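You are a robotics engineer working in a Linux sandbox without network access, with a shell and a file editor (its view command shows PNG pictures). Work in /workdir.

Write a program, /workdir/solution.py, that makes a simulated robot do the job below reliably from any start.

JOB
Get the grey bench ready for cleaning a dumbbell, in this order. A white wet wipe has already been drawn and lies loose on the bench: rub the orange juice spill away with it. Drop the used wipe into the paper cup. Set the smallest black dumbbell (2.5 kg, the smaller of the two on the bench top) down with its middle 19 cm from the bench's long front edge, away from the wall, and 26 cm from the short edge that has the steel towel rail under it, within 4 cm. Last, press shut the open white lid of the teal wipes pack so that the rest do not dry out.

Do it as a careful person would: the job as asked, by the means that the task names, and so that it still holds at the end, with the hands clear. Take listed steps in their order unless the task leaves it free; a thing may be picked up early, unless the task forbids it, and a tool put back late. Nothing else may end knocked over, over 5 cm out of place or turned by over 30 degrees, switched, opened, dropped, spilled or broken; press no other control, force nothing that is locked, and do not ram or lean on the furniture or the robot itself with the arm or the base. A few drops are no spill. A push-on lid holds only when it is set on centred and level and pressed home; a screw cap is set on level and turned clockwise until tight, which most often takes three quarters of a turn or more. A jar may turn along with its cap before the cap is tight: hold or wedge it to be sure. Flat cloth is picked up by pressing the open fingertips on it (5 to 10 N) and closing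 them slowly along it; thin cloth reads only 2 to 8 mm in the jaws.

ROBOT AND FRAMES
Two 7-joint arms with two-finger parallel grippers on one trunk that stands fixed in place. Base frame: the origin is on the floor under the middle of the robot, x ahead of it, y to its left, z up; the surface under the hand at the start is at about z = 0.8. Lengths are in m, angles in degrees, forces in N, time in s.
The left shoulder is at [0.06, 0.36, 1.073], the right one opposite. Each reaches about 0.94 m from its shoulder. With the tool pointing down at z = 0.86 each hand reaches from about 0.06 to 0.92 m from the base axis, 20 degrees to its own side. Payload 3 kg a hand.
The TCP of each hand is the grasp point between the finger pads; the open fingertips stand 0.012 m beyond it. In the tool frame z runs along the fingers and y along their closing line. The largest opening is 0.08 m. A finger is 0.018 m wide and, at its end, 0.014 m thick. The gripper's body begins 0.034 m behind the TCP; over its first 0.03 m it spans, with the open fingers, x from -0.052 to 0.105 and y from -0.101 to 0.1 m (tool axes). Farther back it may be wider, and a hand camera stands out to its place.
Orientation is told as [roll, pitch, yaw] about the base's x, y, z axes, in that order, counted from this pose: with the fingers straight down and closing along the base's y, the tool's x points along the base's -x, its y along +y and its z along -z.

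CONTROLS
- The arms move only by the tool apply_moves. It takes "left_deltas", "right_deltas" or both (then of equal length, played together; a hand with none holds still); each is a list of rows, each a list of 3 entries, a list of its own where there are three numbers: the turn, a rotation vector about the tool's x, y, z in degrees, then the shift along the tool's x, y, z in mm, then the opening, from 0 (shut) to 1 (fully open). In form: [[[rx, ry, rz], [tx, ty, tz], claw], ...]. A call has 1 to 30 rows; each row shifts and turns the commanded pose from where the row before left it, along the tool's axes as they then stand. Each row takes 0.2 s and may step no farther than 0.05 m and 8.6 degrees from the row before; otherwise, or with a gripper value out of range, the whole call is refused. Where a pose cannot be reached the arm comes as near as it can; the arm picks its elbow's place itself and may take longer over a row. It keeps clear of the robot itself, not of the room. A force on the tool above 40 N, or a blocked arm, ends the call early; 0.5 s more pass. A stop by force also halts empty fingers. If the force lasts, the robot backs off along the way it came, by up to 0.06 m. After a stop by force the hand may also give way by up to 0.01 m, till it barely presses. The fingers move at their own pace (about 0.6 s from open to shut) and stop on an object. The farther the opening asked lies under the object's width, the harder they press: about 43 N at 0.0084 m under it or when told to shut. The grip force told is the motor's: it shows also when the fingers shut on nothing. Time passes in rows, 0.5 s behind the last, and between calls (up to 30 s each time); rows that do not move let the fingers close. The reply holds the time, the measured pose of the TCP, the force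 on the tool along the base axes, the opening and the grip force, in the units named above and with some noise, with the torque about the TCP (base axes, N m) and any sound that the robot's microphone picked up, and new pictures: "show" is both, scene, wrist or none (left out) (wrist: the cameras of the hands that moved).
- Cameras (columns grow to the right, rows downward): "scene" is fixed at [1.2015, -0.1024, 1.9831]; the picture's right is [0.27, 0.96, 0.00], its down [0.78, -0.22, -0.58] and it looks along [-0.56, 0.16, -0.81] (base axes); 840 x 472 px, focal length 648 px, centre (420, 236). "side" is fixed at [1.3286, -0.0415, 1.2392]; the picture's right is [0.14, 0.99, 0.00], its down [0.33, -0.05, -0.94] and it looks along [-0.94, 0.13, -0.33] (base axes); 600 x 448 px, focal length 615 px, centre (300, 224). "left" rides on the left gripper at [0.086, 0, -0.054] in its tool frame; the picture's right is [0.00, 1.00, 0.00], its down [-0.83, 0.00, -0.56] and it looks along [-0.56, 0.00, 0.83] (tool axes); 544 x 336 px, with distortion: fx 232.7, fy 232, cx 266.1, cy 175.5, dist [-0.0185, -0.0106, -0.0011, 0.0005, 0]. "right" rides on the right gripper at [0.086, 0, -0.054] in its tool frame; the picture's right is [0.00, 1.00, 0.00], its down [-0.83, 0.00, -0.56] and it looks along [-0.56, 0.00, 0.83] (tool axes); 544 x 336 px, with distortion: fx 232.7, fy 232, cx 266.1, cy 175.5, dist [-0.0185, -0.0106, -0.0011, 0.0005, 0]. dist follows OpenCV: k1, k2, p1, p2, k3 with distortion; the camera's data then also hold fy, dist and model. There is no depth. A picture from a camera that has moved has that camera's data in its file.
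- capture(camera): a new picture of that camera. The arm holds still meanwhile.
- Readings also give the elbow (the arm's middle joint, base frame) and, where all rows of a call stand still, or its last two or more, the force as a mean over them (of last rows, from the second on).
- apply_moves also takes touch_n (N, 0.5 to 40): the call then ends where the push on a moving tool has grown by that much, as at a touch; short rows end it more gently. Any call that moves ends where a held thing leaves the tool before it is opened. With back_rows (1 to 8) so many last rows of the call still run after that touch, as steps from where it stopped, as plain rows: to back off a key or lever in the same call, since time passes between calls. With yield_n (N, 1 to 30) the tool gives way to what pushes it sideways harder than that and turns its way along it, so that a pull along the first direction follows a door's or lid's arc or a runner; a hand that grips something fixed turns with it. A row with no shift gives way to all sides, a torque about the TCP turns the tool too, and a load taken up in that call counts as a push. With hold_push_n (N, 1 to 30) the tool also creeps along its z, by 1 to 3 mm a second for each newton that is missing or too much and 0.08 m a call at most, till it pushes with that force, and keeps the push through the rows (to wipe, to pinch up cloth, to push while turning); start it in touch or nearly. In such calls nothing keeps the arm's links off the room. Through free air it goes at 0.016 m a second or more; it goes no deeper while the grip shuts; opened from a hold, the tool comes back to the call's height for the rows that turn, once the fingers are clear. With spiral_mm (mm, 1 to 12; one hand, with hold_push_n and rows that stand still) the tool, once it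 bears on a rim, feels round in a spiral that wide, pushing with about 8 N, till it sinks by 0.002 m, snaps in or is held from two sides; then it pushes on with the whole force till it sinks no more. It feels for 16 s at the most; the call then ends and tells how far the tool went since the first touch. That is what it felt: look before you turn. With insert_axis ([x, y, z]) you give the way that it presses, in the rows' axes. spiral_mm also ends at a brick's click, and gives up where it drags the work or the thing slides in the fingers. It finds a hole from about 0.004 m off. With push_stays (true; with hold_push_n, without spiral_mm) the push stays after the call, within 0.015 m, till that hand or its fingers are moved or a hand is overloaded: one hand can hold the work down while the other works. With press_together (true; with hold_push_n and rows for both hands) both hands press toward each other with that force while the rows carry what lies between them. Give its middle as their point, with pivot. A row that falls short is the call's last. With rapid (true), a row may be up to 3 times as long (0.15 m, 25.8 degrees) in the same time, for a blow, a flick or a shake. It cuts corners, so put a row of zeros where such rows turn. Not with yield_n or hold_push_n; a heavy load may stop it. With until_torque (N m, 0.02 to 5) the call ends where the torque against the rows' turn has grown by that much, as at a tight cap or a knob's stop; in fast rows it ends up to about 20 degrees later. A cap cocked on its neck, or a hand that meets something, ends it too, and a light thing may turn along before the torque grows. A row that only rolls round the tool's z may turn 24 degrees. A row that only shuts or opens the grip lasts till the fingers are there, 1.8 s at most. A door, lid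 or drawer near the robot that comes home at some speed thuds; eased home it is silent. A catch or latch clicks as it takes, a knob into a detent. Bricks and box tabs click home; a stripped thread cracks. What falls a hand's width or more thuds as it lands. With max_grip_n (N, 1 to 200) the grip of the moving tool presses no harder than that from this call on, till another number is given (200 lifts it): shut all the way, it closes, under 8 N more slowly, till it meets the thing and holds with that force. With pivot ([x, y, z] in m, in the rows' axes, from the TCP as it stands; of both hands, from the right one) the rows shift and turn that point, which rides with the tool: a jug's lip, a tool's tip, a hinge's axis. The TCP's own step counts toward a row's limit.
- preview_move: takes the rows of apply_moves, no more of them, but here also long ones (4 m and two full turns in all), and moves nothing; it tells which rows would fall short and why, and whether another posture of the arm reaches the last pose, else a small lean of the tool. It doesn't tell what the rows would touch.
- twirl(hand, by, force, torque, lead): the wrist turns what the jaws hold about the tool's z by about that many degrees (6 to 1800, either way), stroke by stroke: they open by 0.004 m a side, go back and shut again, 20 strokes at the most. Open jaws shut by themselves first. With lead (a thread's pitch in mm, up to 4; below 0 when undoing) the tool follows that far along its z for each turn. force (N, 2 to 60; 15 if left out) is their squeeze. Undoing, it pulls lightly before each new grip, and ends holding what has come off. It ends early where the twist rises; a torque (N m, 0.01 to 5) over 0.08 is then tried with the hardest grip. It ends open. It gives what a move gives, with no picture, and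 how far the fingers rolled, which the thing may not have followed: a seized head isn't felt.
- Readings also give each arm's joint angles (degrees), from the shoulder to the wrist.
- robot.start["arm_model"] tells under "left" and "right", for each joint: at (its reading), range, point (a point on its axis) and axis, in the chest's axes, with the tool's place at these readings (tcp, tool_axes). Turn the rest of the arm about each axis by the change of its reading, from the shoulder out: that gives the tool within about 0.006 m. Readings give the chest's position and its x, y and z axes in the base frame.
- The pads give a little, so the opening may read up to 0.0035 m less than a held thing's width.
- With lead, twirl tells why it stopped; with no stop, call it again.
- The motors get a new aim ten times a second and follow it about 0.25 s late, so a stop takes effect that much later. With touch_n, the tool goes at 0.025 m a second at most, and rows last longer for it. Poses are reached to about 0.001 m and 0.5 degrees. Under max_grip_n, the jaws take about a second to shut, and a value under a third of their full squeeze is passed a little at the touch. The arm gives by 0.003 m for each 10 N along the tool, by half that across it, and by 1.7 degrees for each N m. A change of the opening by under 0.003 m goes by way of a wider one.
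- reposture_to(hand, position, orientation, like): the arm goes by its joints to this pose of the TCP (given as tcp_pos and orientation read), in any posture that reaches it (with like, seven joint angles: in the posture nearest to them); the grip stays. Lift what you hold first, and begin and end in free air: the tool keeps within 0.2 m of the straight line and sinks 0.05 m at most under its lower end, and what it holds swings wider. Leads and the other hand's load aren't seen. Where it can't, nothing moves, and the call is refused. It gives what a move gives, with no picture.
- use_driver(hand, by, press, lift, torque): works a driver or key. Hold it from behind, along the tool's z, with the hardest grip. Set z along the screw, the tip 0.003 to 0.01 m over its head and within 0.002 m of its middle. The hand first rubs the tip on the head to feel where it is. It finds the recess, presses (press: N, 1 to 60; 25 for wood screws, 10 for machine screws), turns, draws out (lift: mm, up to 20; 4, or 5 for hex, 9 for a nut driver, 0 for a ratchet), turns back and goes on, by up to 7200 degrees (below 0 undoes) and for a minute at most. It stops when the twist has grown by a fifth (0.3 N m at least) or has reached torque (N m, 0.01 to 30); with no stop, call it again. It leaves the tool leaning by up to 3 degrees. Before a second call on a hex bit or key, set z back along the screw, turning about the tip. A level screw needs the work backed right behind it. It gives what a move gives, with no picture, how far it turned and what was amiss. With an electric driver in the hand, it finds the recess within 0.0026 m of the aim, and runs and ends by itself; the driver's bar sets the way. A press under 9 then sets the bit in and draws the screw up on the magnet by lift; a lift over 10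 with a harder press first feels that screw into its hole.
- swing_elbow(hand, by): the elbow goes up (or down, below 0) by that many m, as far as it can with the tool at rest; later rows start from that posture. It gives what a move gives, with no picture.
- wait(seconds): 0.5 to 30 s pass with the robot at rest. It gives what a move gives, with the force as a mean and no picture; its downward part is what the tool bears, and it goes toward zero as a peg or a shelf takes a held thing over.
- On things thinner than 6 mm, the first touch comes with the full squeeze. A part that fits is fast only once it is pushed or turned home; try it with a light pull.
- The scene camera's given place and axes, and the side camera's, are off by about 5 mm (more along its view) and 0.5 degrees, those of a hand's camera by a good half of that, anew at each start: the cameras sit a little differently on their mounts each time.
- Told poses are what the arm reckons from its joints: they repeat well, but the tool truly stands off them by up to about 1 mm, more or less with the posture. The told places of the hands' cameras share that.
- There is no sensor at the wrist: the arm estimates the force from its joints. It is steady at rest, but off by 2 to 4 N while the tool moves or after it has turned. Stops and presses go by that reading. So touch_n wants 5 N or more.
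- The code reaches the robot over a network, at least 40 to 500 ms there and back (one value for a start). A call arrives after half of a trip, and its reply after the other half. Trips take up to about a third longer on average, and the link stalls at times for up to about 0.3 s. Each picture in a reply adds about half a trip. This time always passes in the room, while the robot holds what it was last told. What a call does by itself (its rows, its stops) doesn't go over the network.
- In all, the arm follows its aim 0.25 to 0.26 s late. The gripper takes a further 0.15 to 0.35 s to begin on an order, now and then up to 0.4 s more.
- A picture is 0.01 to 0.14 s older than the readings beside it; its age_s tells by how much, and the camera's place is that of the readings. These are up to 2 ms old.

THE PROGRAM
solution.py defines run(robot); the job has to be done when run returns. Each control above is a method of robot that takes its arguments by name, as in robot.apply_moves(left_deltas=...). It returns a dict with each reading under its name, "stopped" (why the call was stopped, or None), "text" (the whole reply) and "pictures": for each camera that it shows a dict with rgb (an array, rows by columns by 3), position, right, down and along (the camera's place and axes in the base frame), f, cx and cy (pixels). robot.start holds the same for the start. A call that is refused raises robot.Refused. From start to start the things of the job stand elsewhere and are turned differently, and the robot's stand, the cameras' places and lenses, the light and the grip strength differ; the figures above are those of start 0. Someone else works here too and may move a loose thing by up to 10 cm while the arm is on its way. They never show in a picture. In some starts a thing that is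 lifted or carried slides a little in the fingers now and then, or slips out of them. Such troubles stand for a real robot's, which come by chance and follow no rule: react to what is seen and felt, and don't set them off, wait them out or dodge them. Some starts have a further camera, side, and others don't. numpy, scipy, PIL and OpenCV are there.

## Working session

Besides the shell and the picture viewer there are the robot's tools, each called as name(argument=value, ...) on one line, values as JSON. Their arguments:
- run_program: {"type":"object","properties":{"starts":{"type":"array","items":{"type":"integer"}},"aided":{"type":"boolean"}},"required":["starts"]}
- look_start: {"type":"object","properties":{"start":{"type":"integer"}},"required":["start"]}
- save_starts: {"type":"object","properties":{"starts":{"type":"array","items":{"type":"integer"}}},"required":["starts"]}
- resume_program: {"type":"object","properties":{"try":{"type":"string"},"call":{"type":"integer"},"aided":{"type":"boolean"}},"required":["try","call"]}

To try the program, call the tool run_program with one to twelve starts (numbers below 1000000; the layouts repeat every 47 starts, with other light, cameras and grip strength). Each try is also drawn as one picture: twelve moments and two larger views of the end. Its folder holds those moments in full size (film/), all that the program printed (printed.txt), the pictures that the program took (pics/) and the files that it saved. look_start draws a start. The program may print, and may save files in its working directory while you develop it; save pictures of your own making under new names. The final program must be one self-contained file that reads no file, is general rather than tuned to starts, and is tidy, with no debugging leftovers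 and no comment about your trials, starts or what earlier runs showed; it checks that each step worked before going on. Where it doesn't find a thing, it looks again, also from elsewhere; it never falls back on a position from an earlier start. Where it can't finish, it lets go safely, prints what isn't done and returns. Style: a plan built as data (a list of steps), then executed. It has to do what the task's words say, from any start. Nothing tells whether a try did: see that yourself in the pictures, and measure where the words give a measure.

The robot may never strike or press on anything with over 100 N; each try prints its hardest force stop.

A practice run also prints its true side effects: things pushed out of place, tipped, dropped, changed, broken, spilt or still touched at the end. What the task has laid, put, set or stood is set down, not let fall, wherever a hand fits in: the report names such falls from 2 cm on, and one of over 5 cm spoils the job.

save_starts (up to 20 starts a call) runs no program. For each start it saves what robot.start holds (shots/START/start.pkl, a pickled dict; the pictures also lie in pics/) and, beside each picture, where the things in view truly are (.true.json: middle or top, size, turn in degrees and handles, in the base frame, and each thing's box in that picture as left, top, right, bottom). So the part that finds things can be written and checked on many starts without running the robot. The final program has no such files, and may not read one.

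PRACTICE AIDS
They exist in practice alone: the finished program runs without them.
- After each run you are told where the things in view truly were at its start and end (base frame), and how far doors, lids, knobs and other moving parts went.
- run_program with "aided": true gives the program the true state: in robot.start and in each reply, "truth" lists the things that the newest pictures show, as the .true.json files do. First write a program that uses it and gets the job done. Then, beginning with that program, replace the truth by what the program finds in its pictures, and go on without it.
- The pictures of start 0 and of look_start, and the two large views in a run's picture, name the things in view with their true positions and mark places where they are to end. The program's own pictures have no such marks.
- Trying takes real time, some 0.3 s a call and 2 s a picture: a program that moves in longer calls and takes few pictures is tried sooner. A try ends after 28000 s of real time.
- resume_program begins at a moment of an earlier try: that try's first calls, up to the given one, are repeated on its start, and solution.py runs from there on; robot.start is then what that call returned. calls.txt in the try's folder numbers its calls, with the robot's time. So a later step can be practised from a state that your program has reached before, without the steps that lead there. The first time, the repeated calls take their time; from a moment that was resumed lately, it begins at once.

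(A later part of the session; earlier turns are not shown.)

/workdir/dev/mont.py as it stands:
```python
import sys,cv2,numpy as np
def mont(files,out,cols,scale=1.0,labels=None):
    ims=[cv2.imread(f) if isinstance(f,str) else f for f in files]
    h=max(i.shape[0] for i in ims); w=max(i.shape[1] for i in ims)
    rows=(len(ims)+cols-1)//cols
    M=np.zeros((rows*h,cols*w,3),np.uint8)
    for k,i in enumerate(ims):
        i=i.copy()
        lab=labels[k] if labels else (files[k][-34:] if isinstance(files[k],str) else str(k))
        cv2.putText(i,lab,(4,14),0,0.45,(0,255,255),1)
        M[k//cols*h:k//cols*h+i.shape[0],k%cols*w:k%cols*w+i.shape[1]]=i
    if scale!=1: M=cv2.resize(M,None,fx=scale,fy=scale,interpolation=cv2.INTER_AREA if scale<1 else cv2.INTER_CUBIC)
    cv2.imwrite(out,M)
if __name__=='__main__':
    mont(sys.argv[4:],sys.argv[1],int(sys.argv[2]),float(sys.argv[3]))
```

resume_program(try="005_start0", call=49, aided=true)

```text
start 0: the program ran to its end; ended at 128 s after 16 calls; force stops 0; side effects: none; picture: runs/006_start0/film.png
truly, at the start (base frame, m): drawn wet wipe middle [0.705, 0.044, 0.812], its own corners [[0.672, 0.033, 0.811], [0.715, 0.006, 0.804], [0.737, 0.092, 0.8], [0.653, 0.071, 0.8]], 25% lying open; paper cup middle [0.828, 0.201, 0.856], turned 13.0 degrees; short two and a half kilo dumbbell middle [0.39, -0.027, 0.854], turned -159.0 degrees; cleaning bench top top [1.02, 0.19, 0.8], turned -90.0 degrees; rack wipes pack lid middle [0.401, 0.27, 0.88], turned to 120.1 degrees (shut 0.0, open 150.0); measuring jug middle [0.44, 0.495, 0.872], turned 0.0 degrees; wet wipe middle [0.402, 0.21, 0.834], its own corners [[0.322, 0.228, 0.833], [0.322, 0.192, 0.834], [0.482, 0.192, 0.834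], [0.482, 0.228, 0.833]], 40% lying open; wipes pack middle [0.401, 0.21, 0.823], turned -90.0 degrees; sports drink bottle middle [0.72, 0.5, 0.917], turned 0.0 degrees; spray bottle trigger middle [0.88, 0.433, 1.025], turned to -0.0 degrees (shut 0.0, open 20.0)
truly, at the end (base frame, m): drawn wet wipe middle [0.83, 0.2, 0.816], its own corners [[0.803, 0.198, 0.81], [0.841, 0.191, 0.808], [0.843, 0.205, 0.824], [0.802, 0.192, 0.814]], 10% lying open; paper cup middle [0.828, 0.201, 0.856], turned 13.0 degrees; short two and a half kilo dumbbell middle [0.587, 0.003, 0.854], turned -159.0 degrees; rack wipes pack lid middle [0.401, 0.209, 0.855], turned to -0.0 degrees (shut 0.0, open 150.0); wet wipe middle [0.402, 0.21, 0.834], its own corners [[0.322, 0.228, 0.833], [0.322, 0.192, 0.834], [0.482, 0.192, 0.834], [0.482, 0.228, 0.833]], 40% lying open; wipes pack middle [0.401, 0.21, 0.823], turned -90.0 degrees; measuring jug middle [0.44, 0.495, 0.872], turned 0.0 degrees; left bench drawer middle [0.597, -0.02, 0.66], slid to 0.0 (shut 0.0, open 0.36)
truly, parts that move: rack wipes pack lid turns from 0 (shut) to 150 (open) degrees: 120.1 at the start, -0 to 120.1 on the way, -0 at the end; spray bottle trigger turns from 0 (shut) to 20 (open) degrees: -0 at the start, -0 to -0 on the way, -0 at the end; left bench drawer slides from 0 (shut) to 360 (open) mm: 0 at the start, 0 to 0 on the way, 0 at the end; middle bench drawer slides from 0 (shut) to 360 (open) mm: 0 at the start, 0 to 0 on the way, 0 at the end
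ntre': [0.401, 0.216, 0.872], 'pivot': [0.401, 0.247, 0.85], 'now': 27.9}
      wipes pack {'centre': [0.401, 0.21, 0.823], 'yaw': -90.0, 'tilt': 0}
 t=117.0 left p=[0.4007 0.2017 0.8762] o=[0.0, -0.1, 85.0] F=[ 1.5  1.5 -1.2] T=[-0.12, 0.07, 0.24] w=0.0245 g=0.0 stop=None {}
      rack wipes pack lid {'centre': [0.401, 0.21, 0.86], 'pivot': [0.401, 0.247, 0.85], 'now': 7.3}
      wipes pack {'centre': [0.401, 0.21, 0.823], 'yaw': -90.0, 'tilt': 0}
 ->[0.401 0.2   0.852] t=118.7 left p=[0.4009 0.2015 0.8687] o=[0.0, -0.1, 85.0] F=[ 0.4 -0.7  1.6] T=[0.07, 0.04, -0.17] w=0.0245 g=0.2 stop=stopped in row 5 (left hand): the force on the tool changed by as much as w {'heard': 'click'}
      rack wipes pack lid {'centre': [0.401, 0.209, 0.855], 'pivot': [0.401, 0.247, 0.85], 'now': -0.0}
      wipes pack {'centre': [0.401, 0.21, 0.823], 'yaw': -90.0, 'tilt': 0}
 t=120.8 left p=[0.401  0.2015 0.8687] o=[0.0, -0.1, 85.0] F=[-0.7 -0.5  4.5] T=[0.0, 0.0, -0.17] w=0.0245 g=0.2 stop=None {}
      rack wipes pack lid {'centre': [0.401, 0.209, 0.855], 'pivot': [0.401, 0.247, 0.85], 'now': -0.0}
      wipes pack {'centre': [0.401, 0.21, 0.823], 'yaw': -90.0, 'tilt': 0}
['time: 120.8']
 t=122.6 left p=[0.4011 0.2014 0.8686] o=[0.0, -0.1, 85.0] F=[-2.5  0.5 10. ] T=[0.02, 0.03, -0.22] w=0.0245 g=0.3 stop=None {}
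      rack wipes pack lid {'centre': [0.401, 0.209, 0.855], 'pivot': [0.401, 0.247, 0.85], 'now': -0.0}
      wipes pack {'centre': [0.401, 0.21, 0.823], 'yaw': -90.0, 'tilt': 0}
['time: 122.6']
 t=124.5 left p=[0.4012 0.2014 0.8686] o=[0.0, -0.1, 85.0] F=[-4.8  1.6 16.2] T=[-0.02, 0.0, -0.17] w=0.0245 g=0.3 stop=None {}
      rack wipes pack lid {'centre': [0.401, 0.209, 0.855], 'pivot': [0.401, 0.247, 0.85], 'now': -0.0}
      wipes pack {'centre': [0.401, 0.21, 0.823], 'yaw': -90.0, 'tilt': 0}
['time: 124.5']
 ->[0.4012 0.2014 0.9486] t=126.0 left p=[0.4003 0.2011 0.9435] o=[0.0, -0.1, 85.0] F=[ 0.2 -0.8  0.6] T=[0.15, 0.23, -0.15] w=0.0245 g=0.0 stop=None {}
      rack wipes pack lid {'centre': [0.401, 0.209, 0.855], 'pivot': [0.401, 0.247, 0.85], 'now': -0.0}
      wipes pack {'centre': [0.401, 0.21, 0.823], 'yaw': -90.0, 'tilt': 0}
 ->[0.4003 0.2011 1.0935] t=127.5 left p=[0.401  0.2022 1.0934] o=[0.0, -0.1, 85.0] F=[-0.2  1.   1. ] T=[-0.22, 0.0, -0.09] w=0.0245 g=0.0 stop=None {}
      rack wipes pack lid {'centre': [0.401, 0.209, 0.855], 'pivot': [0.401, 0.247, 0.85], 'now': -0.0}
      wipes pack {'centre': [0.401, 0.21, 0.823], 'yaw': -90.0, 'tilt': 0}
```

```bash
cd /workdir; d=$(ls -d runs/* | tail -1); cut -c1-200 $d/printed.txt | head -24; python3 dev/mont.py view/a.png 4 0.85 $(ls $d/pics/*.png | grep -v scene | grep -v side | tail -16)
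```

```text
 ->[ 0.5  -0.05  1.12] t=101.9 right p=[ 0.4996 -0.05    1.1204] o=[0.1, 0.2, 59.8] F=[1.9 0.3 0.8] T=[0.09, 0.19, 0.14] w=0.0601 g=0.0 stop=None {}
 ->[ 0.4391 -0.0001  1.0357] t=103.8 right p=[ 0.4387 -0.0001  1.0358] o=[5.9, -23.8, 92.9] F=[ 1.7  1.7 -0.2] T=[0.0, 0.35, 0.23] w=0.0601 g=0.0 stop=None {}
 ->[0.401 0.207 1.1  ] t=106.8 left p=[0.4017 0.2074 1.0999] o=[-0.1, -0.3, 85.3] F=[ 1.2  1.5 -0.2] T=[-0.14, 0.1, -0.03] w=0.0245 g=0.0 stop=None {}
 ->[0.401 0.315 0.97 ] t=109.2 left p=[0.4008 0.3142 0.9694] o=[0.0, -0.1, 85.0] F=[2.6 0.8 0.5] T=[-0.04, 0.19, 0.11] w=0.0245 g=0.1 stop=None {}
 ->[0.401 0.315 0.905] t=110.9 left p=[0.4    0.315  0.9047] o=[0.1, -0.1, 85.0] F=[1.8 2.5 0.4] T=[0.0, 0.14, 0.15] w=0.0245 g=0.1 stop=None {}
      rack wipes pack lid {'centre': [0.401, 0.27, 0.88], 'pivot': [0.401, 0.247, 0.85], 'now': 120.1}
      wipes pack {'centre': [0.401, 0.21, 0.823], 'yaw': -90.0, 'tilt': 0}
 t=113.6 left p=[0.4011 0.2455 0.9169] o=[0.0, -0.1, 85.0] F=[ 1.5  1.3 -0.5] T=[0.01, 0.23, 0.11] w=0.0245 g=0.1 stop=None {}
      rack wipes pack lid {'centre': [0.401, 0.239, 0.888], 'pivot': [0.401, 0.247, 0.85], 'now': 70.5}
      wipes pack {'centre': [0.401, 0.21, 0.823], 'yaw': -90.0, 'tilt': 0}
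 t=115.5 left p=[0.4006 0.2104 0.8949] o=[0.0, -0.1, 85.0] F=[ 0.6  2.5 -0.1] T=[-0.24, 0.21, 0.16] w=0.0245 g=0.1 stop=None {}
      rack wipes pack lid {'centre': [0.401, 0.216, 0.872], 'pivot': [0.401, 0.247, 0.85], 'now': 27.9}
      wipes pack {'centre': [0.401, 0.21, 0.823], 'yaw': -90.0, 'tilt': 0}
 t=117.0 left p=[0.4007 0.2017 0.8762] o=[0.0, -0.1, 85.0] F=[ 1.5  1.5 -1.2] T=[-0.12, 0.07, 0.24] w=0.0245 g=0.0 stop=None {}
      rack wipes pack lid {'centre': [0.401, 0.21, 0.86], 'pivot': [0.401, 0.247, 0.85], 'now': 7.3}
      wipes pack {'centre': [0.401, 0.21, 0.823], 'yaw': -90.0, 'tilt': 0}
 ->[0.401 0.2   0.852] t=118.7 left p=[0.4009 0.2015 0.8687] o=[0.0, -0.1, 85.0] F=[ 0.4 -0.7  1.6] T=[0.07, 0.04, -0.17] w=0.0245 g=0.2 stop=stopped in row 5 (left hand): the force on the tool change
      rack wipes pack lid {'centre': [0.401, 0.209, 0.855], 'pivot': [0.401, 0.247, 0.85], 'now': -0.0}
      wipes pack {'centre': [0.401, 0.21, 0.823], 'yaw': -90.0, 'tilt': 0}
 t=120.8 left p=[0.401  0.2015 0.8687] o=[0.0, -0.1, 85.0] F=[-0.7 -0.5  4.5] T=[0.0, 0.0, -0.17] w=0.0245 g=0.2 stop=None {}
      rack wipes pack lid {'centre': [0.401, 0.209, 0.855], 'pivot': [0.401, 0.247, 0.85], 'now': -0.0}
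      wipes pack {'centre': [0.401, 0.21, 0.823], 'yaw': -90.0, 'tilt': 0}
['time: 120.8']
 t=122.6 left p=[0.4011 0.2014 0.8686] o=[0.0, -0.1, 85.0] F=[-2.5  0.5 10. ] T=[0.02, 0.03, -0.22] w=0.0245 g=0.3 stop=None {}
```

View /workdir/view/a.png

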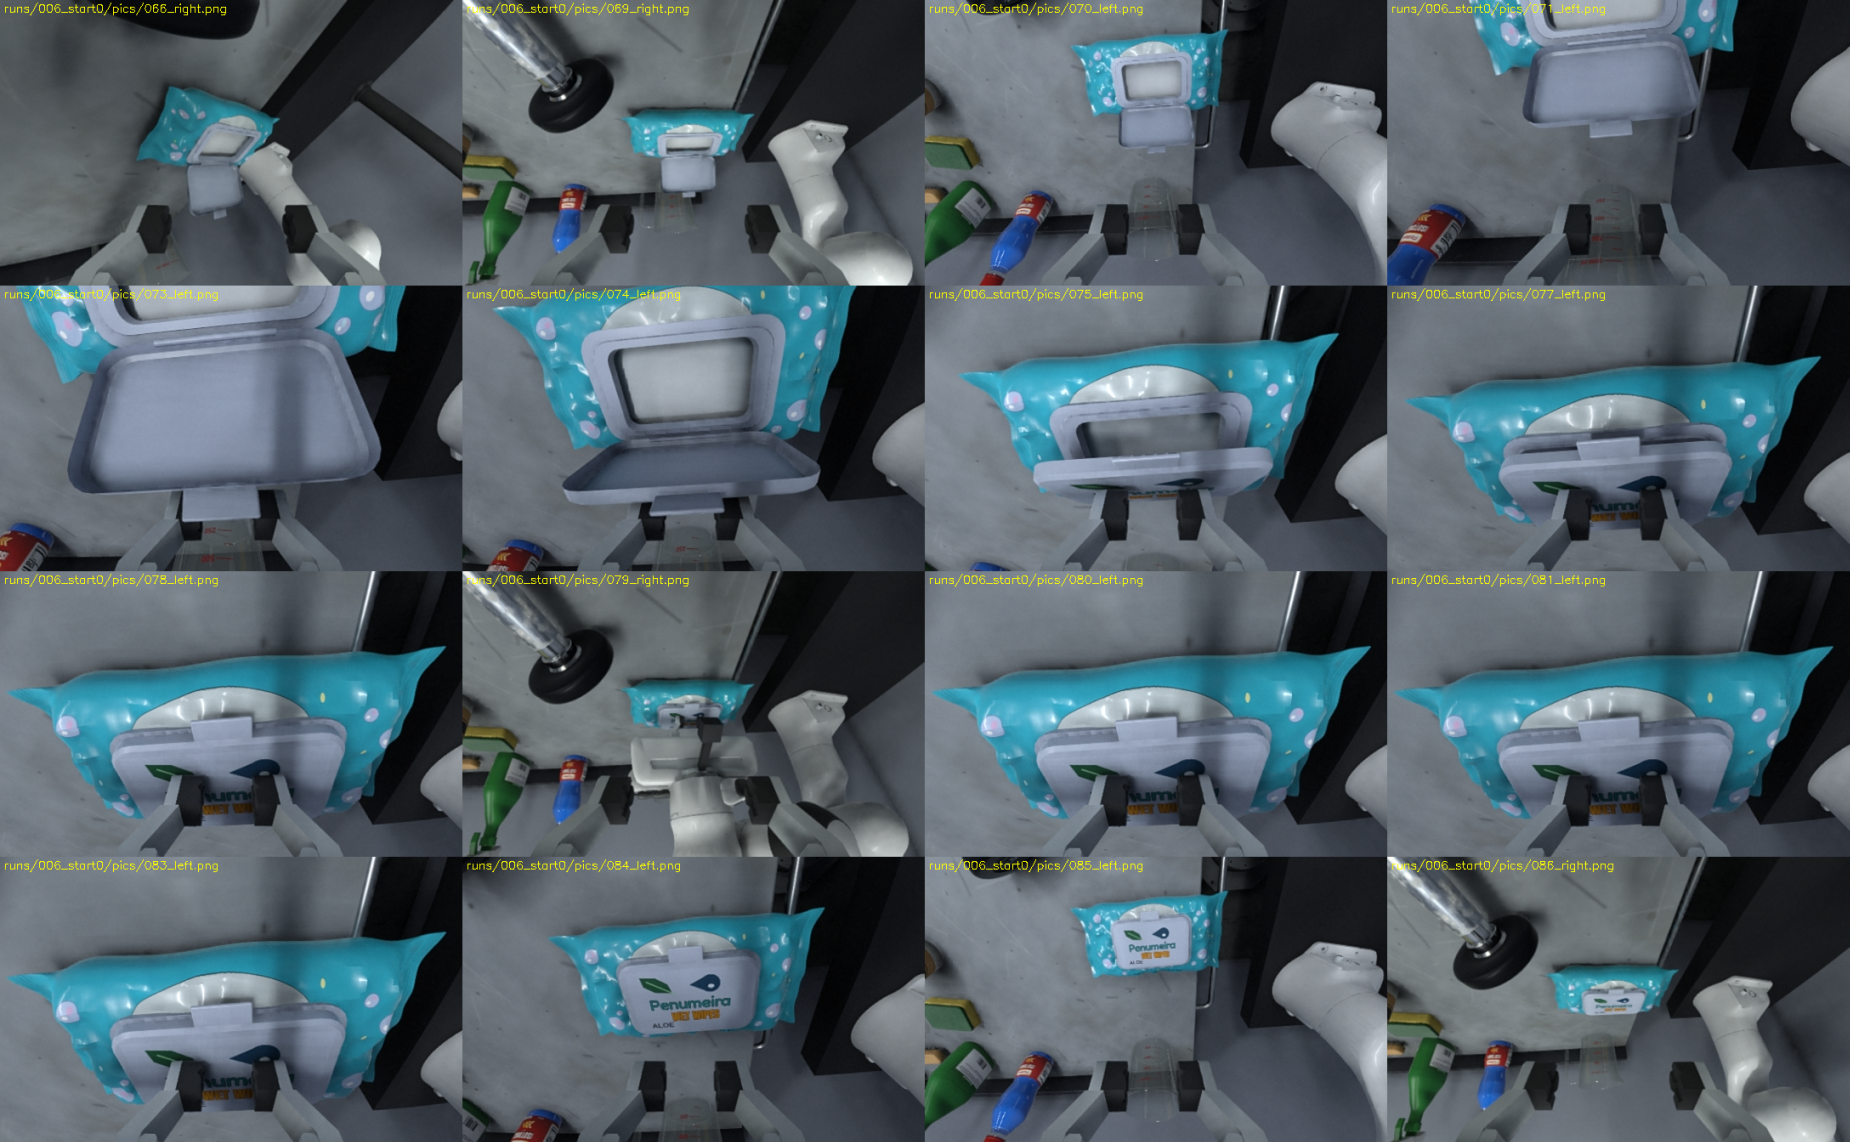

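```bash
cd /workdir; mkdir -p dev/parts
cat > dev/parts/00_head.py <<'E'
"""Gets the bench ready: rubs the juice away, bins the wipe, places the small dumbbell, shuts the wipes pack.

Lengths are in m, angles in degrees, forces in N, all in the robot's base frame. A tool pose is six numbers:
x, y, z, the turn about the vertical, and the degrees by which the top of the hand leans toward x and toward y.
"""
import itertools
from dataclasses import dataclass

import cv2
import numpy as np
from scipy import ndimage, optimize
from scipy.spatial.transform import Rotation

# The robot.
DOWN = np.diag([-1.0, 1.0, -1.0])
UP = np.array([0.0, 0.0, 1.0])
SHOULDERS = {"left": np.array([0.06, 0.36, 1.073]), "right": np.array([0.06, -0.36, 1.073])}
CAMERA = np.array([0.086, 0.0, -0.054])
FINGERTIP = 0.012
FULL_OPENING = 0.08

BENCH_Z = 0.8


def pose(position, yaw=0.0, lean=(0.0, 0.0)):
    return np.array([*position, yaw, *lean], float)


def heading(degrees):
    """The level unit vector(s) at this turn from the base's x."""
    angle = np.radians(degrees)
    return np.stack([np.cos(angle), np.sin(angle), np.zeros_like(angle)], -1)


def tool_axes(poses):
    """The tool's axes as columns, for one pose or for an array of poses."""
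    poses = np.asarray(poses, float)
    flat = poses.reshape(-1, 6)
    zero = np.zeros(len(flat))
    lean = Rotation.from_rotvec(np.c_[-flat[:, 5], flat[:, 4], zero], degrees=True)
    turn = Rotation.from_rotvec(np.c_[zero, zero, flat[:, 3]], degrees=True)
    return ((lean * turn).as_matrix() @ DOWN).reshape(poses.shape[:-1] + (3, 3))


def read_pose(reply, side, near_yaw):
    """The measured pose of a hand, its turn counted on from near_yaw."""
    turned = Rotation.from_euler("xyz", reply[side + "_orientation"], degrees=True)
    top = turned.apply(UP)
    lean = top[:2] / max(np.hypot(*top[:2]), 1e-9) * np.degrees(np.arccos(np.clip(top[2], -1, 1)))
    ahead = (Rotation.from_rotvec([lean[1], -lean[0], 0], degrees=True) * turned).apply([1, 0, 0])
    yaw = np.degrees(np.arctan2(ahead[1], ahead[0]))
    return pose(reply[side + "_tcp_pos"], near_yaw + (yaw - near_yaw + 180) % 360 - 180, lean)


def pitched(position, yaw, pitch):
    """A pose that leans so that the hand's camera rises by this pitch."""
    return pose(position, yaw, pitch * heading(yaw)[:2])


def eye_at(place, yaw, pitch):
    """The pose that puts the hand's camera at this place; at a pitch of 34 it looks straight down."""
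    result = pitched(place, yaw, pitch)
    result[:3] -= tool_axes(result) @ CAMERA
    return result


def raised(start, by):
    return start + [0, 0, by, 0, 0, 0]


def between(start, end, step, turn=8.0):
    """Evenly spaced poses after start, up to and with end."""
    change = end - start
    count = max(np.linalg.norm(change[:3]) / step, np.linalg.norm(change[3:]) * 1.03 / turn, 1)
    return list(np.linspace(start, end, int(np.ceil(count - 1e-6)) + 1)[1:])


def rows_through(start, poses, claw):
    """The rows of apply_moves that lead from start through these poses."""
    chain = np.array([start, *poses])
    axes = tool_axes(chain)
    return [[Rotation.from_matrix(axes[i].T @ axes[i + 1]).as_rotvec(degrees=True).tolist(),
             (axes[i].T @ (chain[i + 1, :3] - chain[i, :3]) * 1000).tolist(), claw] for i in range(len(poses))]


E
cat > dev/e5.py <<'E'
import pickle
def run(robot):
    log=[]
    def keep(tag,r):
        log.append((tag,{k:v for k,v in r.items() if k not in('text',)}))
        T={t['name']:t for t in r.get('truth',[])}
        print(tag,r['time'],r['stopped'],{n[:9]:t['centre'] for n,t in T.items() if any(k in n for k in('drawn','cup','two and','wipes pack'))})
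        return T
    aim={s:read_pose(robot.start,s,0) for s in SHOULDERS}
    def go(tag,show='wrist',**to):
        paths={s:between(aim[s],to[s],0.045) for s in to};n=max(map(len,paths.values()))
        rows={s+'_deltas':rows_through(aim[s],list(np.linspace(aim[s],to[s],n+1)[1:]),1.0) for s in to}
        r=robot.apply_moves(show=show,**rows)
        for s in to:
            m=read_pose(r,s,to[s][3]); e=np.abs(m-to[s])
            aim[s]=to[s] if e[:3].max()<0.0025 and e[3:].max()<1.5 else m
            if aim[s] is m: print('   off',s,np.round(m-to[s],4))
        return keep(tag,r)
    T=keep('start',robot.start)
    T.update(go('A',right=eye_at([0.40,-0.12,1.22],0,28),left=eye_at([0.42,0.30,1.26],0,24),show='both'))
    T.update(go('B',right=pose([0.62,-0.10,1.14],30),left=pose([0.60,0.30,1.17])))
    w=np.array(T['drawn wet wipe']['centre']);d=T['short two and a half kilo dumbbell'];c=np.array(T['paper cup']['centre']);k=np.array(T['wipes pack']['centre'])
    yaw=(d['yaw']+90+40)%180-40
    T.update(go('high1',right=pitched(np.array(d['centre'])+[0,0,0.17],yaw,9),left=pitched([c[0]-0.01,c[1],1.11],0,-12)))
    T.update(go('low1',right=pitched(np.array(d['centre'])+[0,0,0.075],yaw,9)))
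    T.update(go('up',right=pitched(np.array(d['centre'])+[0,0,0.25],yaw,9),show='none'))
    T.update(go('pack',right=pose([0.45,-0.38,1.15]),left=pose([k[0],k[1],1.08],80),show='wrist'))
    T.update(go('wipe high',left=pose([w[0]-0.02,w[1]+0.01,1.0],-20,(-5,3))))
    T.update(go('wipe low',left=pose([w[0],w[1],0.885],-20)))
    p=robot.preview_move(left_deltas=[[[0,0,0],[0,0,-50],1]]);print({a:b for a,b in p.items() if a!='pictures'} if isinstance(p,dict) else p)
    for tag,r in log:
        for p in r.get('pictures',{}).values(): p['png']=cv2.imencode('.png',p.pop('rgb'))[1]
    pickle.dump(log,open('log.pkl','wb'))
E
cat dev/parts/00_head.py dev/e5.py > solution.py; python3 -c "
import solution as s,numpy as np
p=s.pitched([0,0,0],111,9);print(s.tool_axes(p))
print(s.read_pose({'r_orientation':[-0.2,8.8,111.5],'r_tcp_pos':[0,0,0]},'r',0),p)"
```

```text
[[ 0.35395585 -0.93358043  0.0560611 ]
 [-0.9220865  -0.35836795 -0.14604415]
 [ 0.15643447  0.         -0.98768834]]
[  0.           0.           0.         111.51538918  -3.41201479
   8.11405201] [  0.           0.           0.         111.          -3.22531155
   8.40222384]
```

run_program(starts=[1,8,12,15,18,19,54,56], aided=true)

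```text
start 1: the program ran to its end; ended at 18 s after 9 calls; force stops 0; side effects: none; picture: runs/007_start1/film.png
truly, at the start (base frame, m): drawn wet wipe middle [0.755, -0.006, 0.812], its own corners [[0.722, -0.017, 0.811], [0.765, -0.044, 0.804], [0.787, 0.042, 0.8], [0.703, 0.021, 0.8]], 25% lying open; paper cup middle [0.612, 0.306, 0.856], turned -108.0 degrees; short two and a half kilo dumbbell middle [0.451, -0.105, 0.854], turned 97.0 degrees; cleaning bench top top [1.07, 0.14, 0.8], turned -90.0 degrees; rack wipes pack lid middle [0.49, 0.193, 0.88], turned to 120.1 degrees (shut 0.0, open 150.0); measuring jug middle [0.49, 0.445, 0.872], turned 0.0 degrees; sports drink bottle middle [0.77, 0.45, 0.917], turned 0.0 degrees; spray bottle trigger middle [0.93, 0.383, 1.025], turned to -0.0 degrees (shut 0.0, open 20.0); wet wipe middle [0.491, 0.133, 0.834], its own corners [[0.411, 0.151, 0.833], [0.411, 0.115, 0.834], [0.571, 0.115, 0.834], [0.571, 0.151, 0.833]], 40% lying open; wipes pack middle [0.49, 0.133, 0.823], turned -90.0 degrees
truly, at the end (base frame, m): drawn wet wipe middle [0.755, -0.006, 0.812], its own corners [[0.722, -0.017, 0.811], [0.765, -0.044, 0.804], [0.787, 0.042, 0.8], [0.703, 0.021, 0.8]], 25% lying open; paper cup middle [0.612, 0.306, 0.856], turned -108.0 degrees; short two and a half kilo dumbbell middle [0.451, -0.105, 0.854], turned 97.0 degrees; cleaning bench top top [1.07, 0.14, 0.8], turned -90.0 degrees; rack wipes pack lid middle [0.49, 0.193, 0.88], turned to 120.1 degrees (shut 0.0, open 150.0); left bench drawer middle [0.647, -0.07, 0.66], slid to 0.0 (shut 0.0, open 0.36); wet wipe middle [0.491, 0.133, 0.834], its own corners [[0.411, 0.151, 0.833], [0.411, 0.115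, 0.834], [0.571, 0.115, 0.834], [0.571, 0.151, 0.833]], 40% lying open; wipes pack middle [0.49, 0.133, 0.823], turned -90.0 degrees; sponge middle [0.9, 0.28, 0.816]; middle bench drawer middle [1.06, -0.07, 0.66], slid to 0.0 (shut 0.0, open 0.36); short five kilo dumbbell middle [1.13, 0.16, 0.872], turned 0.0 degrees; spray bottle trigger middle [0.93, 0.383, 1.025], turned to -0.0 degrees (shut 0.0, open 20.0)
truly, parts that move: rack wipes pack lid turns from 0 (shut) to 150 (open) degrees: 120.1 at the start, 120.1 to 120.1 on the way, 120.1 at the end; spray bottle trigger turns from 0 (shut) to 20 (open) degrees: -0 at the start, -0 to -0 on the way, -0 at the end; left bench drawer slides from 0 (shut) to 360 (open) mm: 0 at the start, 0 to 0 on the way, 0 at the end; middle bench drawer slides from 0 (shut) to 360 (open) mm: 0 at the start, 0 to 0 on the way, 0 at the end
812], 'paper cup': [0.612, 0.306, 0.856], 'short two': [0.451, -0.105, 0.854], 'rack wipe': [0.49, 0.193, 0.88], 'wipes pac': [0.49, 0.133, 0.823]}
{'stopped': None, 'text': 'every row is in reach', 'every row is in reach': '', 'truth': [{'name': 'drawn wet wipe', 'centre': [0.755, -0.006, 0.812], 'corners': [[0.784, -0.042, 0.825], [0.787, 0.042, 0.8], [0.703, 0.021, 0.8], [0.725, -0.022, 0.805]], 'top_z': 0.838, 'own_corners': [[0.722, -0.017, 0.811], [0.765, -0.044, 0.804], [0.787, 0.042, 0.8], [0.703, 0.021, 0.8]], 'lies_open': 0.25}, {'name': 'paper cup', 'centre': [0.612, 0.306, 0.856], 'size': [0.09, 0.088, 0.112], 'yaw': -108.0, 'tilt': 0, 'foot_top_z': [0.8, 0.912]}, {'name': 'short two and a half kilo dumbbell', 'centre': [0.451, -0.105, 0.854], 'size': [0.108, 0.181, 0.108], 'yaw': 97.0, 'tilt': 0, 'foot_top_z': [0.8, 0.908]}, {'name': 'cleaning bench top', 'top': [1.07, 0.14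, 0.8], 'size': [0.72, 1.36], 'yaw': -90.0}, {'name': 'rack wipes pack lid', 'centre': [0.49, 0.193, 0.88], 'handles': [[0.49, 0.213, 0.917]], 'moves': 'turns', 'axis': [-1.0, 0.0, 0.0], 'pivot': [0.49, 0.17, 0.85], 'now': 120.1, 'shut_open': [0.0, 150.0]}, {'name': 'left bench drawer', 'centre': [0.647, -0.07, 0.66], 'handles': [[0.647, -0.255, 0.69]], 'moves': 'slides', 'axis': [0.0, -1.0, 0.0], 'now': 0.0, 'shut_open': [0.0, 0.36]}, {'name': 'wet wipe', 'centre': [0.491, 0.133, 0.834], 'corners': [[0.571, 0.106, 0.833], [0.571, 0.16, 0.833], [0.411, 0.16, 0.833], [0.411, 0.106, 0.833]], 'top_z': 0.834, 'own_corners': [[0.411, 0.151, 0.833], [0.411, 0.115, 0.834], [0.571, 0.115, 0.834], [0.571, 0.151, 0.833]], 'lies_open': 0.4}, {'name': 'wipes pack', 'centre': [0.49, 0.133, 0.823], 'size': [0.114, 0.224, 0.047], 'yaw': -90.0, 'tilt': 0, 'foot_top_z': [0.8, 0.847]}, {'name': 'sponge', 'centre': [0.9, 0.28, 0.816], 'corners': [[0.949, 0.301, 0.803], [0.861, 0.317, 0.803], [0.851, 0.258, 0.817], [0.939, 0.243, 0.829]], 'top_z': 0.832}, {'name': 'middle bench drawer', 'centre': [1.06, -0.07, 0.66], 'handles': [[1.06, -0.255, 0.69]], 'moves': 'slides', 'axis': [0.0, -1.0, 0.0], 'now': 0.0, 'shut_open': [0.0, 0.36]}, {'name': 'short five kilo dumbbell', 'centre': [1.13, 0.16, 0.872], 'size': [0.132, 0.199, 0.132], 'yaw': 0.0, 'tilt': 0, 'foot_top_z': [0.806, 0.938]}, {'name': 'spray bottle trigger', 'centre': [0.93, 0.383, 1.025], 'handles': [[0.93, 0.376, 1.02]], 'moves': 'turns', 'axis': [1.0, 0.0, 0.0], 'pivot': [0.93, 0.387, 1.048], 'now': -0.0, 'shut_open': [0.0, 20.0]}]}

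start 8: the program ran to its end; ended at 18 s after 9 calls; force stops 0; side effects: none; picture: runs/007_start8/film.png
truly, at the start (base frame, m): drawn wet wipe middle [0.755, -0.006, 0.812], its own corners [[0.722, -0.017, 0.811], [0.765, -0.044, 0.804], [0.787, 0.042, 0.8], [0.703, 0.021, 0.8]], 25% lying open; paper cup middle [0.66, 0.384, 0.856], turned -116.0 degrees; short two and a half kilo dumbbell middle [0.474, -0.1, 0.854], turned 175.0 degrees; cleaning bench top top [1.07, 0.14, 0.8], turned -90.0 degrees; rack wipes pack lid middle [0.468, 0.22, 0.88], turned to 120.1 degrees (shut 0.0, open 150.0); measuring jug middle [0.49, 0.445, 0.872], turned 0.0 degrees; wet wipe middle [0.469, 0.16, 0.834], its own corners [[0.389, 0.178, 0.833], [0.389, 0.142, 0.834], [0.549, 0.142, 0.834], [0.549, 0.178, 0.833]], 40% lying open; wipes pack middle [0.468, 0.16, 0.823], turned -90.0 degrees; sports drink bottle middle [0.77, 0.45, 0.917], turned 0.0 degrees
truly, at the end (base frame, m): drawn wet wipe middle [0.755, -0.006, 0.812], its own corners [[0.722, -0.017, 0.811], [0.765, -0.044, 0.804], [0.787, 0.042, 0.8], [0.703, 0.021, 0.8]], 25% lying open; paper cup middle [0.66, 0.384, 0.856], turned -116.0 degrees; short two and a half kilo dumbbell middle [0.474, -0.1, 0.854], turned 175.0 degrees; rack wipes pack lid middle [0.468, 0.22, 0.88], turned to 120.1 degrees (shut 0.0, open 150.0); left bench drawer middle [0.647, -0.07, 0.66], slid to 0.0 (shut 0.0, open 0.36); sponge middle [0.9, 0.28, 0.816]; wet wipe middle [0.469, 0.16, 0.834], its own corners [[0.389, 0.178, 0.833], [0.389, 0.142, 0.834], [0.549, 0.142, 0.834], [0.549, 0.178, 0.833]], 40% lying open; wipes pack middle [0.468, 0.16, 0.823], turned -90.0 degrees; middle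 bench drawer middle [1.06, -0.07, 0.66], slid to 0.0 (shut 0.0, open 0.36); short five kilo dumbbell middle [1.13, 0.16, 0.872], turned 0.0 degrees; spray bottle trigger middle [0.93, 0.383, 1.025], turned to -0.0 degrees (shut 0.0, open 20.0)
truly, parts that move: rack wipes pack lid turns from 0 (shut) to 150 (open) degrees: 120.1 at the start, 120.1 to 120.1 on the way, 120.1 at the end; spray bottle trigger turns from 0 (shut) to 20 (open) degrees: -0 at the start, -0 to -0 on the way, -0 at the end; left bench drawer slides from 0 (shut) to 360 (open) mm: 0 at the start, 0 to 0 on the way, 0 at the end; middle bench drawer slides from 0 (shut) to 360 (open) mm: 0 at the start, 0 to 0 on the way, 0 at the end
2, 0.88], 'wipes pac': [0.468, 0.16, 0.823]}
wipe low 17.4 None {'drawn wet': [0.755, -0.006, 0.812], 'paper cup': [0.66, 0.384, 0.856], 'short two': [0.474, -0.1, 0.854], 'rack wipe': [0.468, 0.22, 0.88], 'wipes pac': [0.468, 0.16, 0.823]}
{'stopped': None, 'text': 'every row is in reach', 'every row is in reach': '', 'truth': [{'name': 'drawn wet wipe', 'centre': [0.755, -0.006, 0.812], 'corners': [[0.784, -0.042, 0.825], [0.787, 0.042, 0.8], [0.703, 0.021, 0.8], [0.725, -0.022, 0.805]], 'top_z': 0.838, 'own_corners': [[0.722, -0.017, 0.811], [0.765, -0.044, 0.804], [0.787, 0.042, 0.8], [0.703, 0.021, 0.8]], 'lies_open': 0.25}, {'name': 'paper cup', 'centre': [0.66, 0.384, 0.856], 'size': [0.09, 0.088, 0.112], 'yaw': -116.0, 'tilt': 0, 'foot_top_z': [0.8, 0.912]}, {'name': 'short two and a half kilo dumbbell', 'centre': [0.474, -0.1, 0.854], 'size': [0.108, 0.181, 0.108], 'yaw': 175.0, 'tilt': 0, 'foot_top_z': [0.8, 0.908]}, {'name': 'rack wipes pack lid', 'centre': [0.468, 0.22, 0.88], 'handles': [[0.468, 0.24, 0.917]], 'moves': 'turns', 'axis': [-1.0, 0.0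, 0.0], 'pivot': [0.468, 0.197, 0.85], 'now': 120.1, 'shut_open': [0.0, 150.0]}, {'name': 'left bench drawer', 'centre': [0.647, -0.07, 0.66], 'handles': [[0.647, -0.255, 0.69]], 'moves': 'slides', 'axis': [0.0, -1.0, 0.0], 'now': 0.0, 'shut_open': [0.0, 0.36]}, {'name': 'sponge', 'centre': [0.9, 0.28, 0.816], 'corners': [[0.949, 0.301, 0.803], [0.861, 0.317, 0.803], [0.851, 0.258, 0.817], [0.939, 0.243, 0.829]], 'top_z': 0.832}, {'name': 'wet wipe', 'centre': [0.469, 0.16, 0.834], 'corners': [[0.549, 0.133, 0.833], [0.549, 0.187, 0.833], [0.389, 0.187, 0.833], [0.389, 0.133, 0.833]], 'top_z': 0.834, 'own_corners': [[0.389, 0.178, 0.833], [0.389, 0.142, 0.834], [0.549, 0.142, 0.834], [0.549, 0.178, 0.833]], 'lies_open': 0.4}, {'name': 'wipes pack', 'centre': [0.468, 0.16, 0.823], 'size': [0.114, 0.224, 0.047], 'yaw': -90.0, 'tilt': 0, 'foot_top_z': [0.8, 0.847]}, {'name': 'middle bench drawer', 'centre': [1.06, -0.07, 0.66], 'handles': [[1.06, -0.255, 0.69]], 'moves': 'slides', 'axis': [0.0, -1.0, 0.0], 'now': 0.0, 'shut_open': [0.0, 0.36]}, {'name': 'short five kilo dumbbell', 'centre': [1.13, 0.16, 0.872], 'size': [0.132, 0.199, 0.132], 'yaw': 0.0, 'tilt': 0, 'foot_top_z': [0.806, 0.938]}, {'name': 'spray bottle trigger', 'centre': [0.93, 0.383, 1.025], 'handles': [[0.93, 0.376, 1.02]], 'moves': 'turns', 'axis': [1.0, 0.0, 0.0], 'pivot': [0.93, 0.387, 1.048], 'now': -0.0, 'shut_open': [0.0, 20.0]}]}

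start 12: the program ran to its end; ended at 17 s after 9 calls; force stops 0; side effects: none; picture: runs/007_start12/film.png
truly, at the start (base frame, m): drawn wet wipe middle [0.705, 0.044, 0.812], its own corners [[0.672, 0.033, 0.811], [0.715, 0.006, 0.804], [0.737, 0.092, 0.8], [0.653, 0.071, 0.8]], 25% lying open; paper cup middle [0.631, 0.169, 0.856], turned -83.0 degrees; short two and a half kilo dumbbell middle [0.397, -0.019, 0.854], turned 158.0 degrees; cleaning bench top top [1.02, 0.19, 0.8], turned -90.0 degrees; rack wipes pack lid middle [0.44, 0.308, 0.88], turned to 120.1 degrees (shut 0.0, open 150.0); wet wipe middle [0.441, 0.248, 0.834], its own corners [[0.361, 0.266, 0.833], [0.361, 0.23, 0.834], [0.521, 0.23, 0.834], [0.521, 0.266, 0.833]], 40% lying open; wipes pack middle [0.44, 0.248, 0.823], turned -90.0 degrees; measuring jug middle [0.44, 0.495, 0.872], turned 0.0 degrees; sports drink bottle middle [0.72, 0.5, 0.917], turned 0.0 degrees
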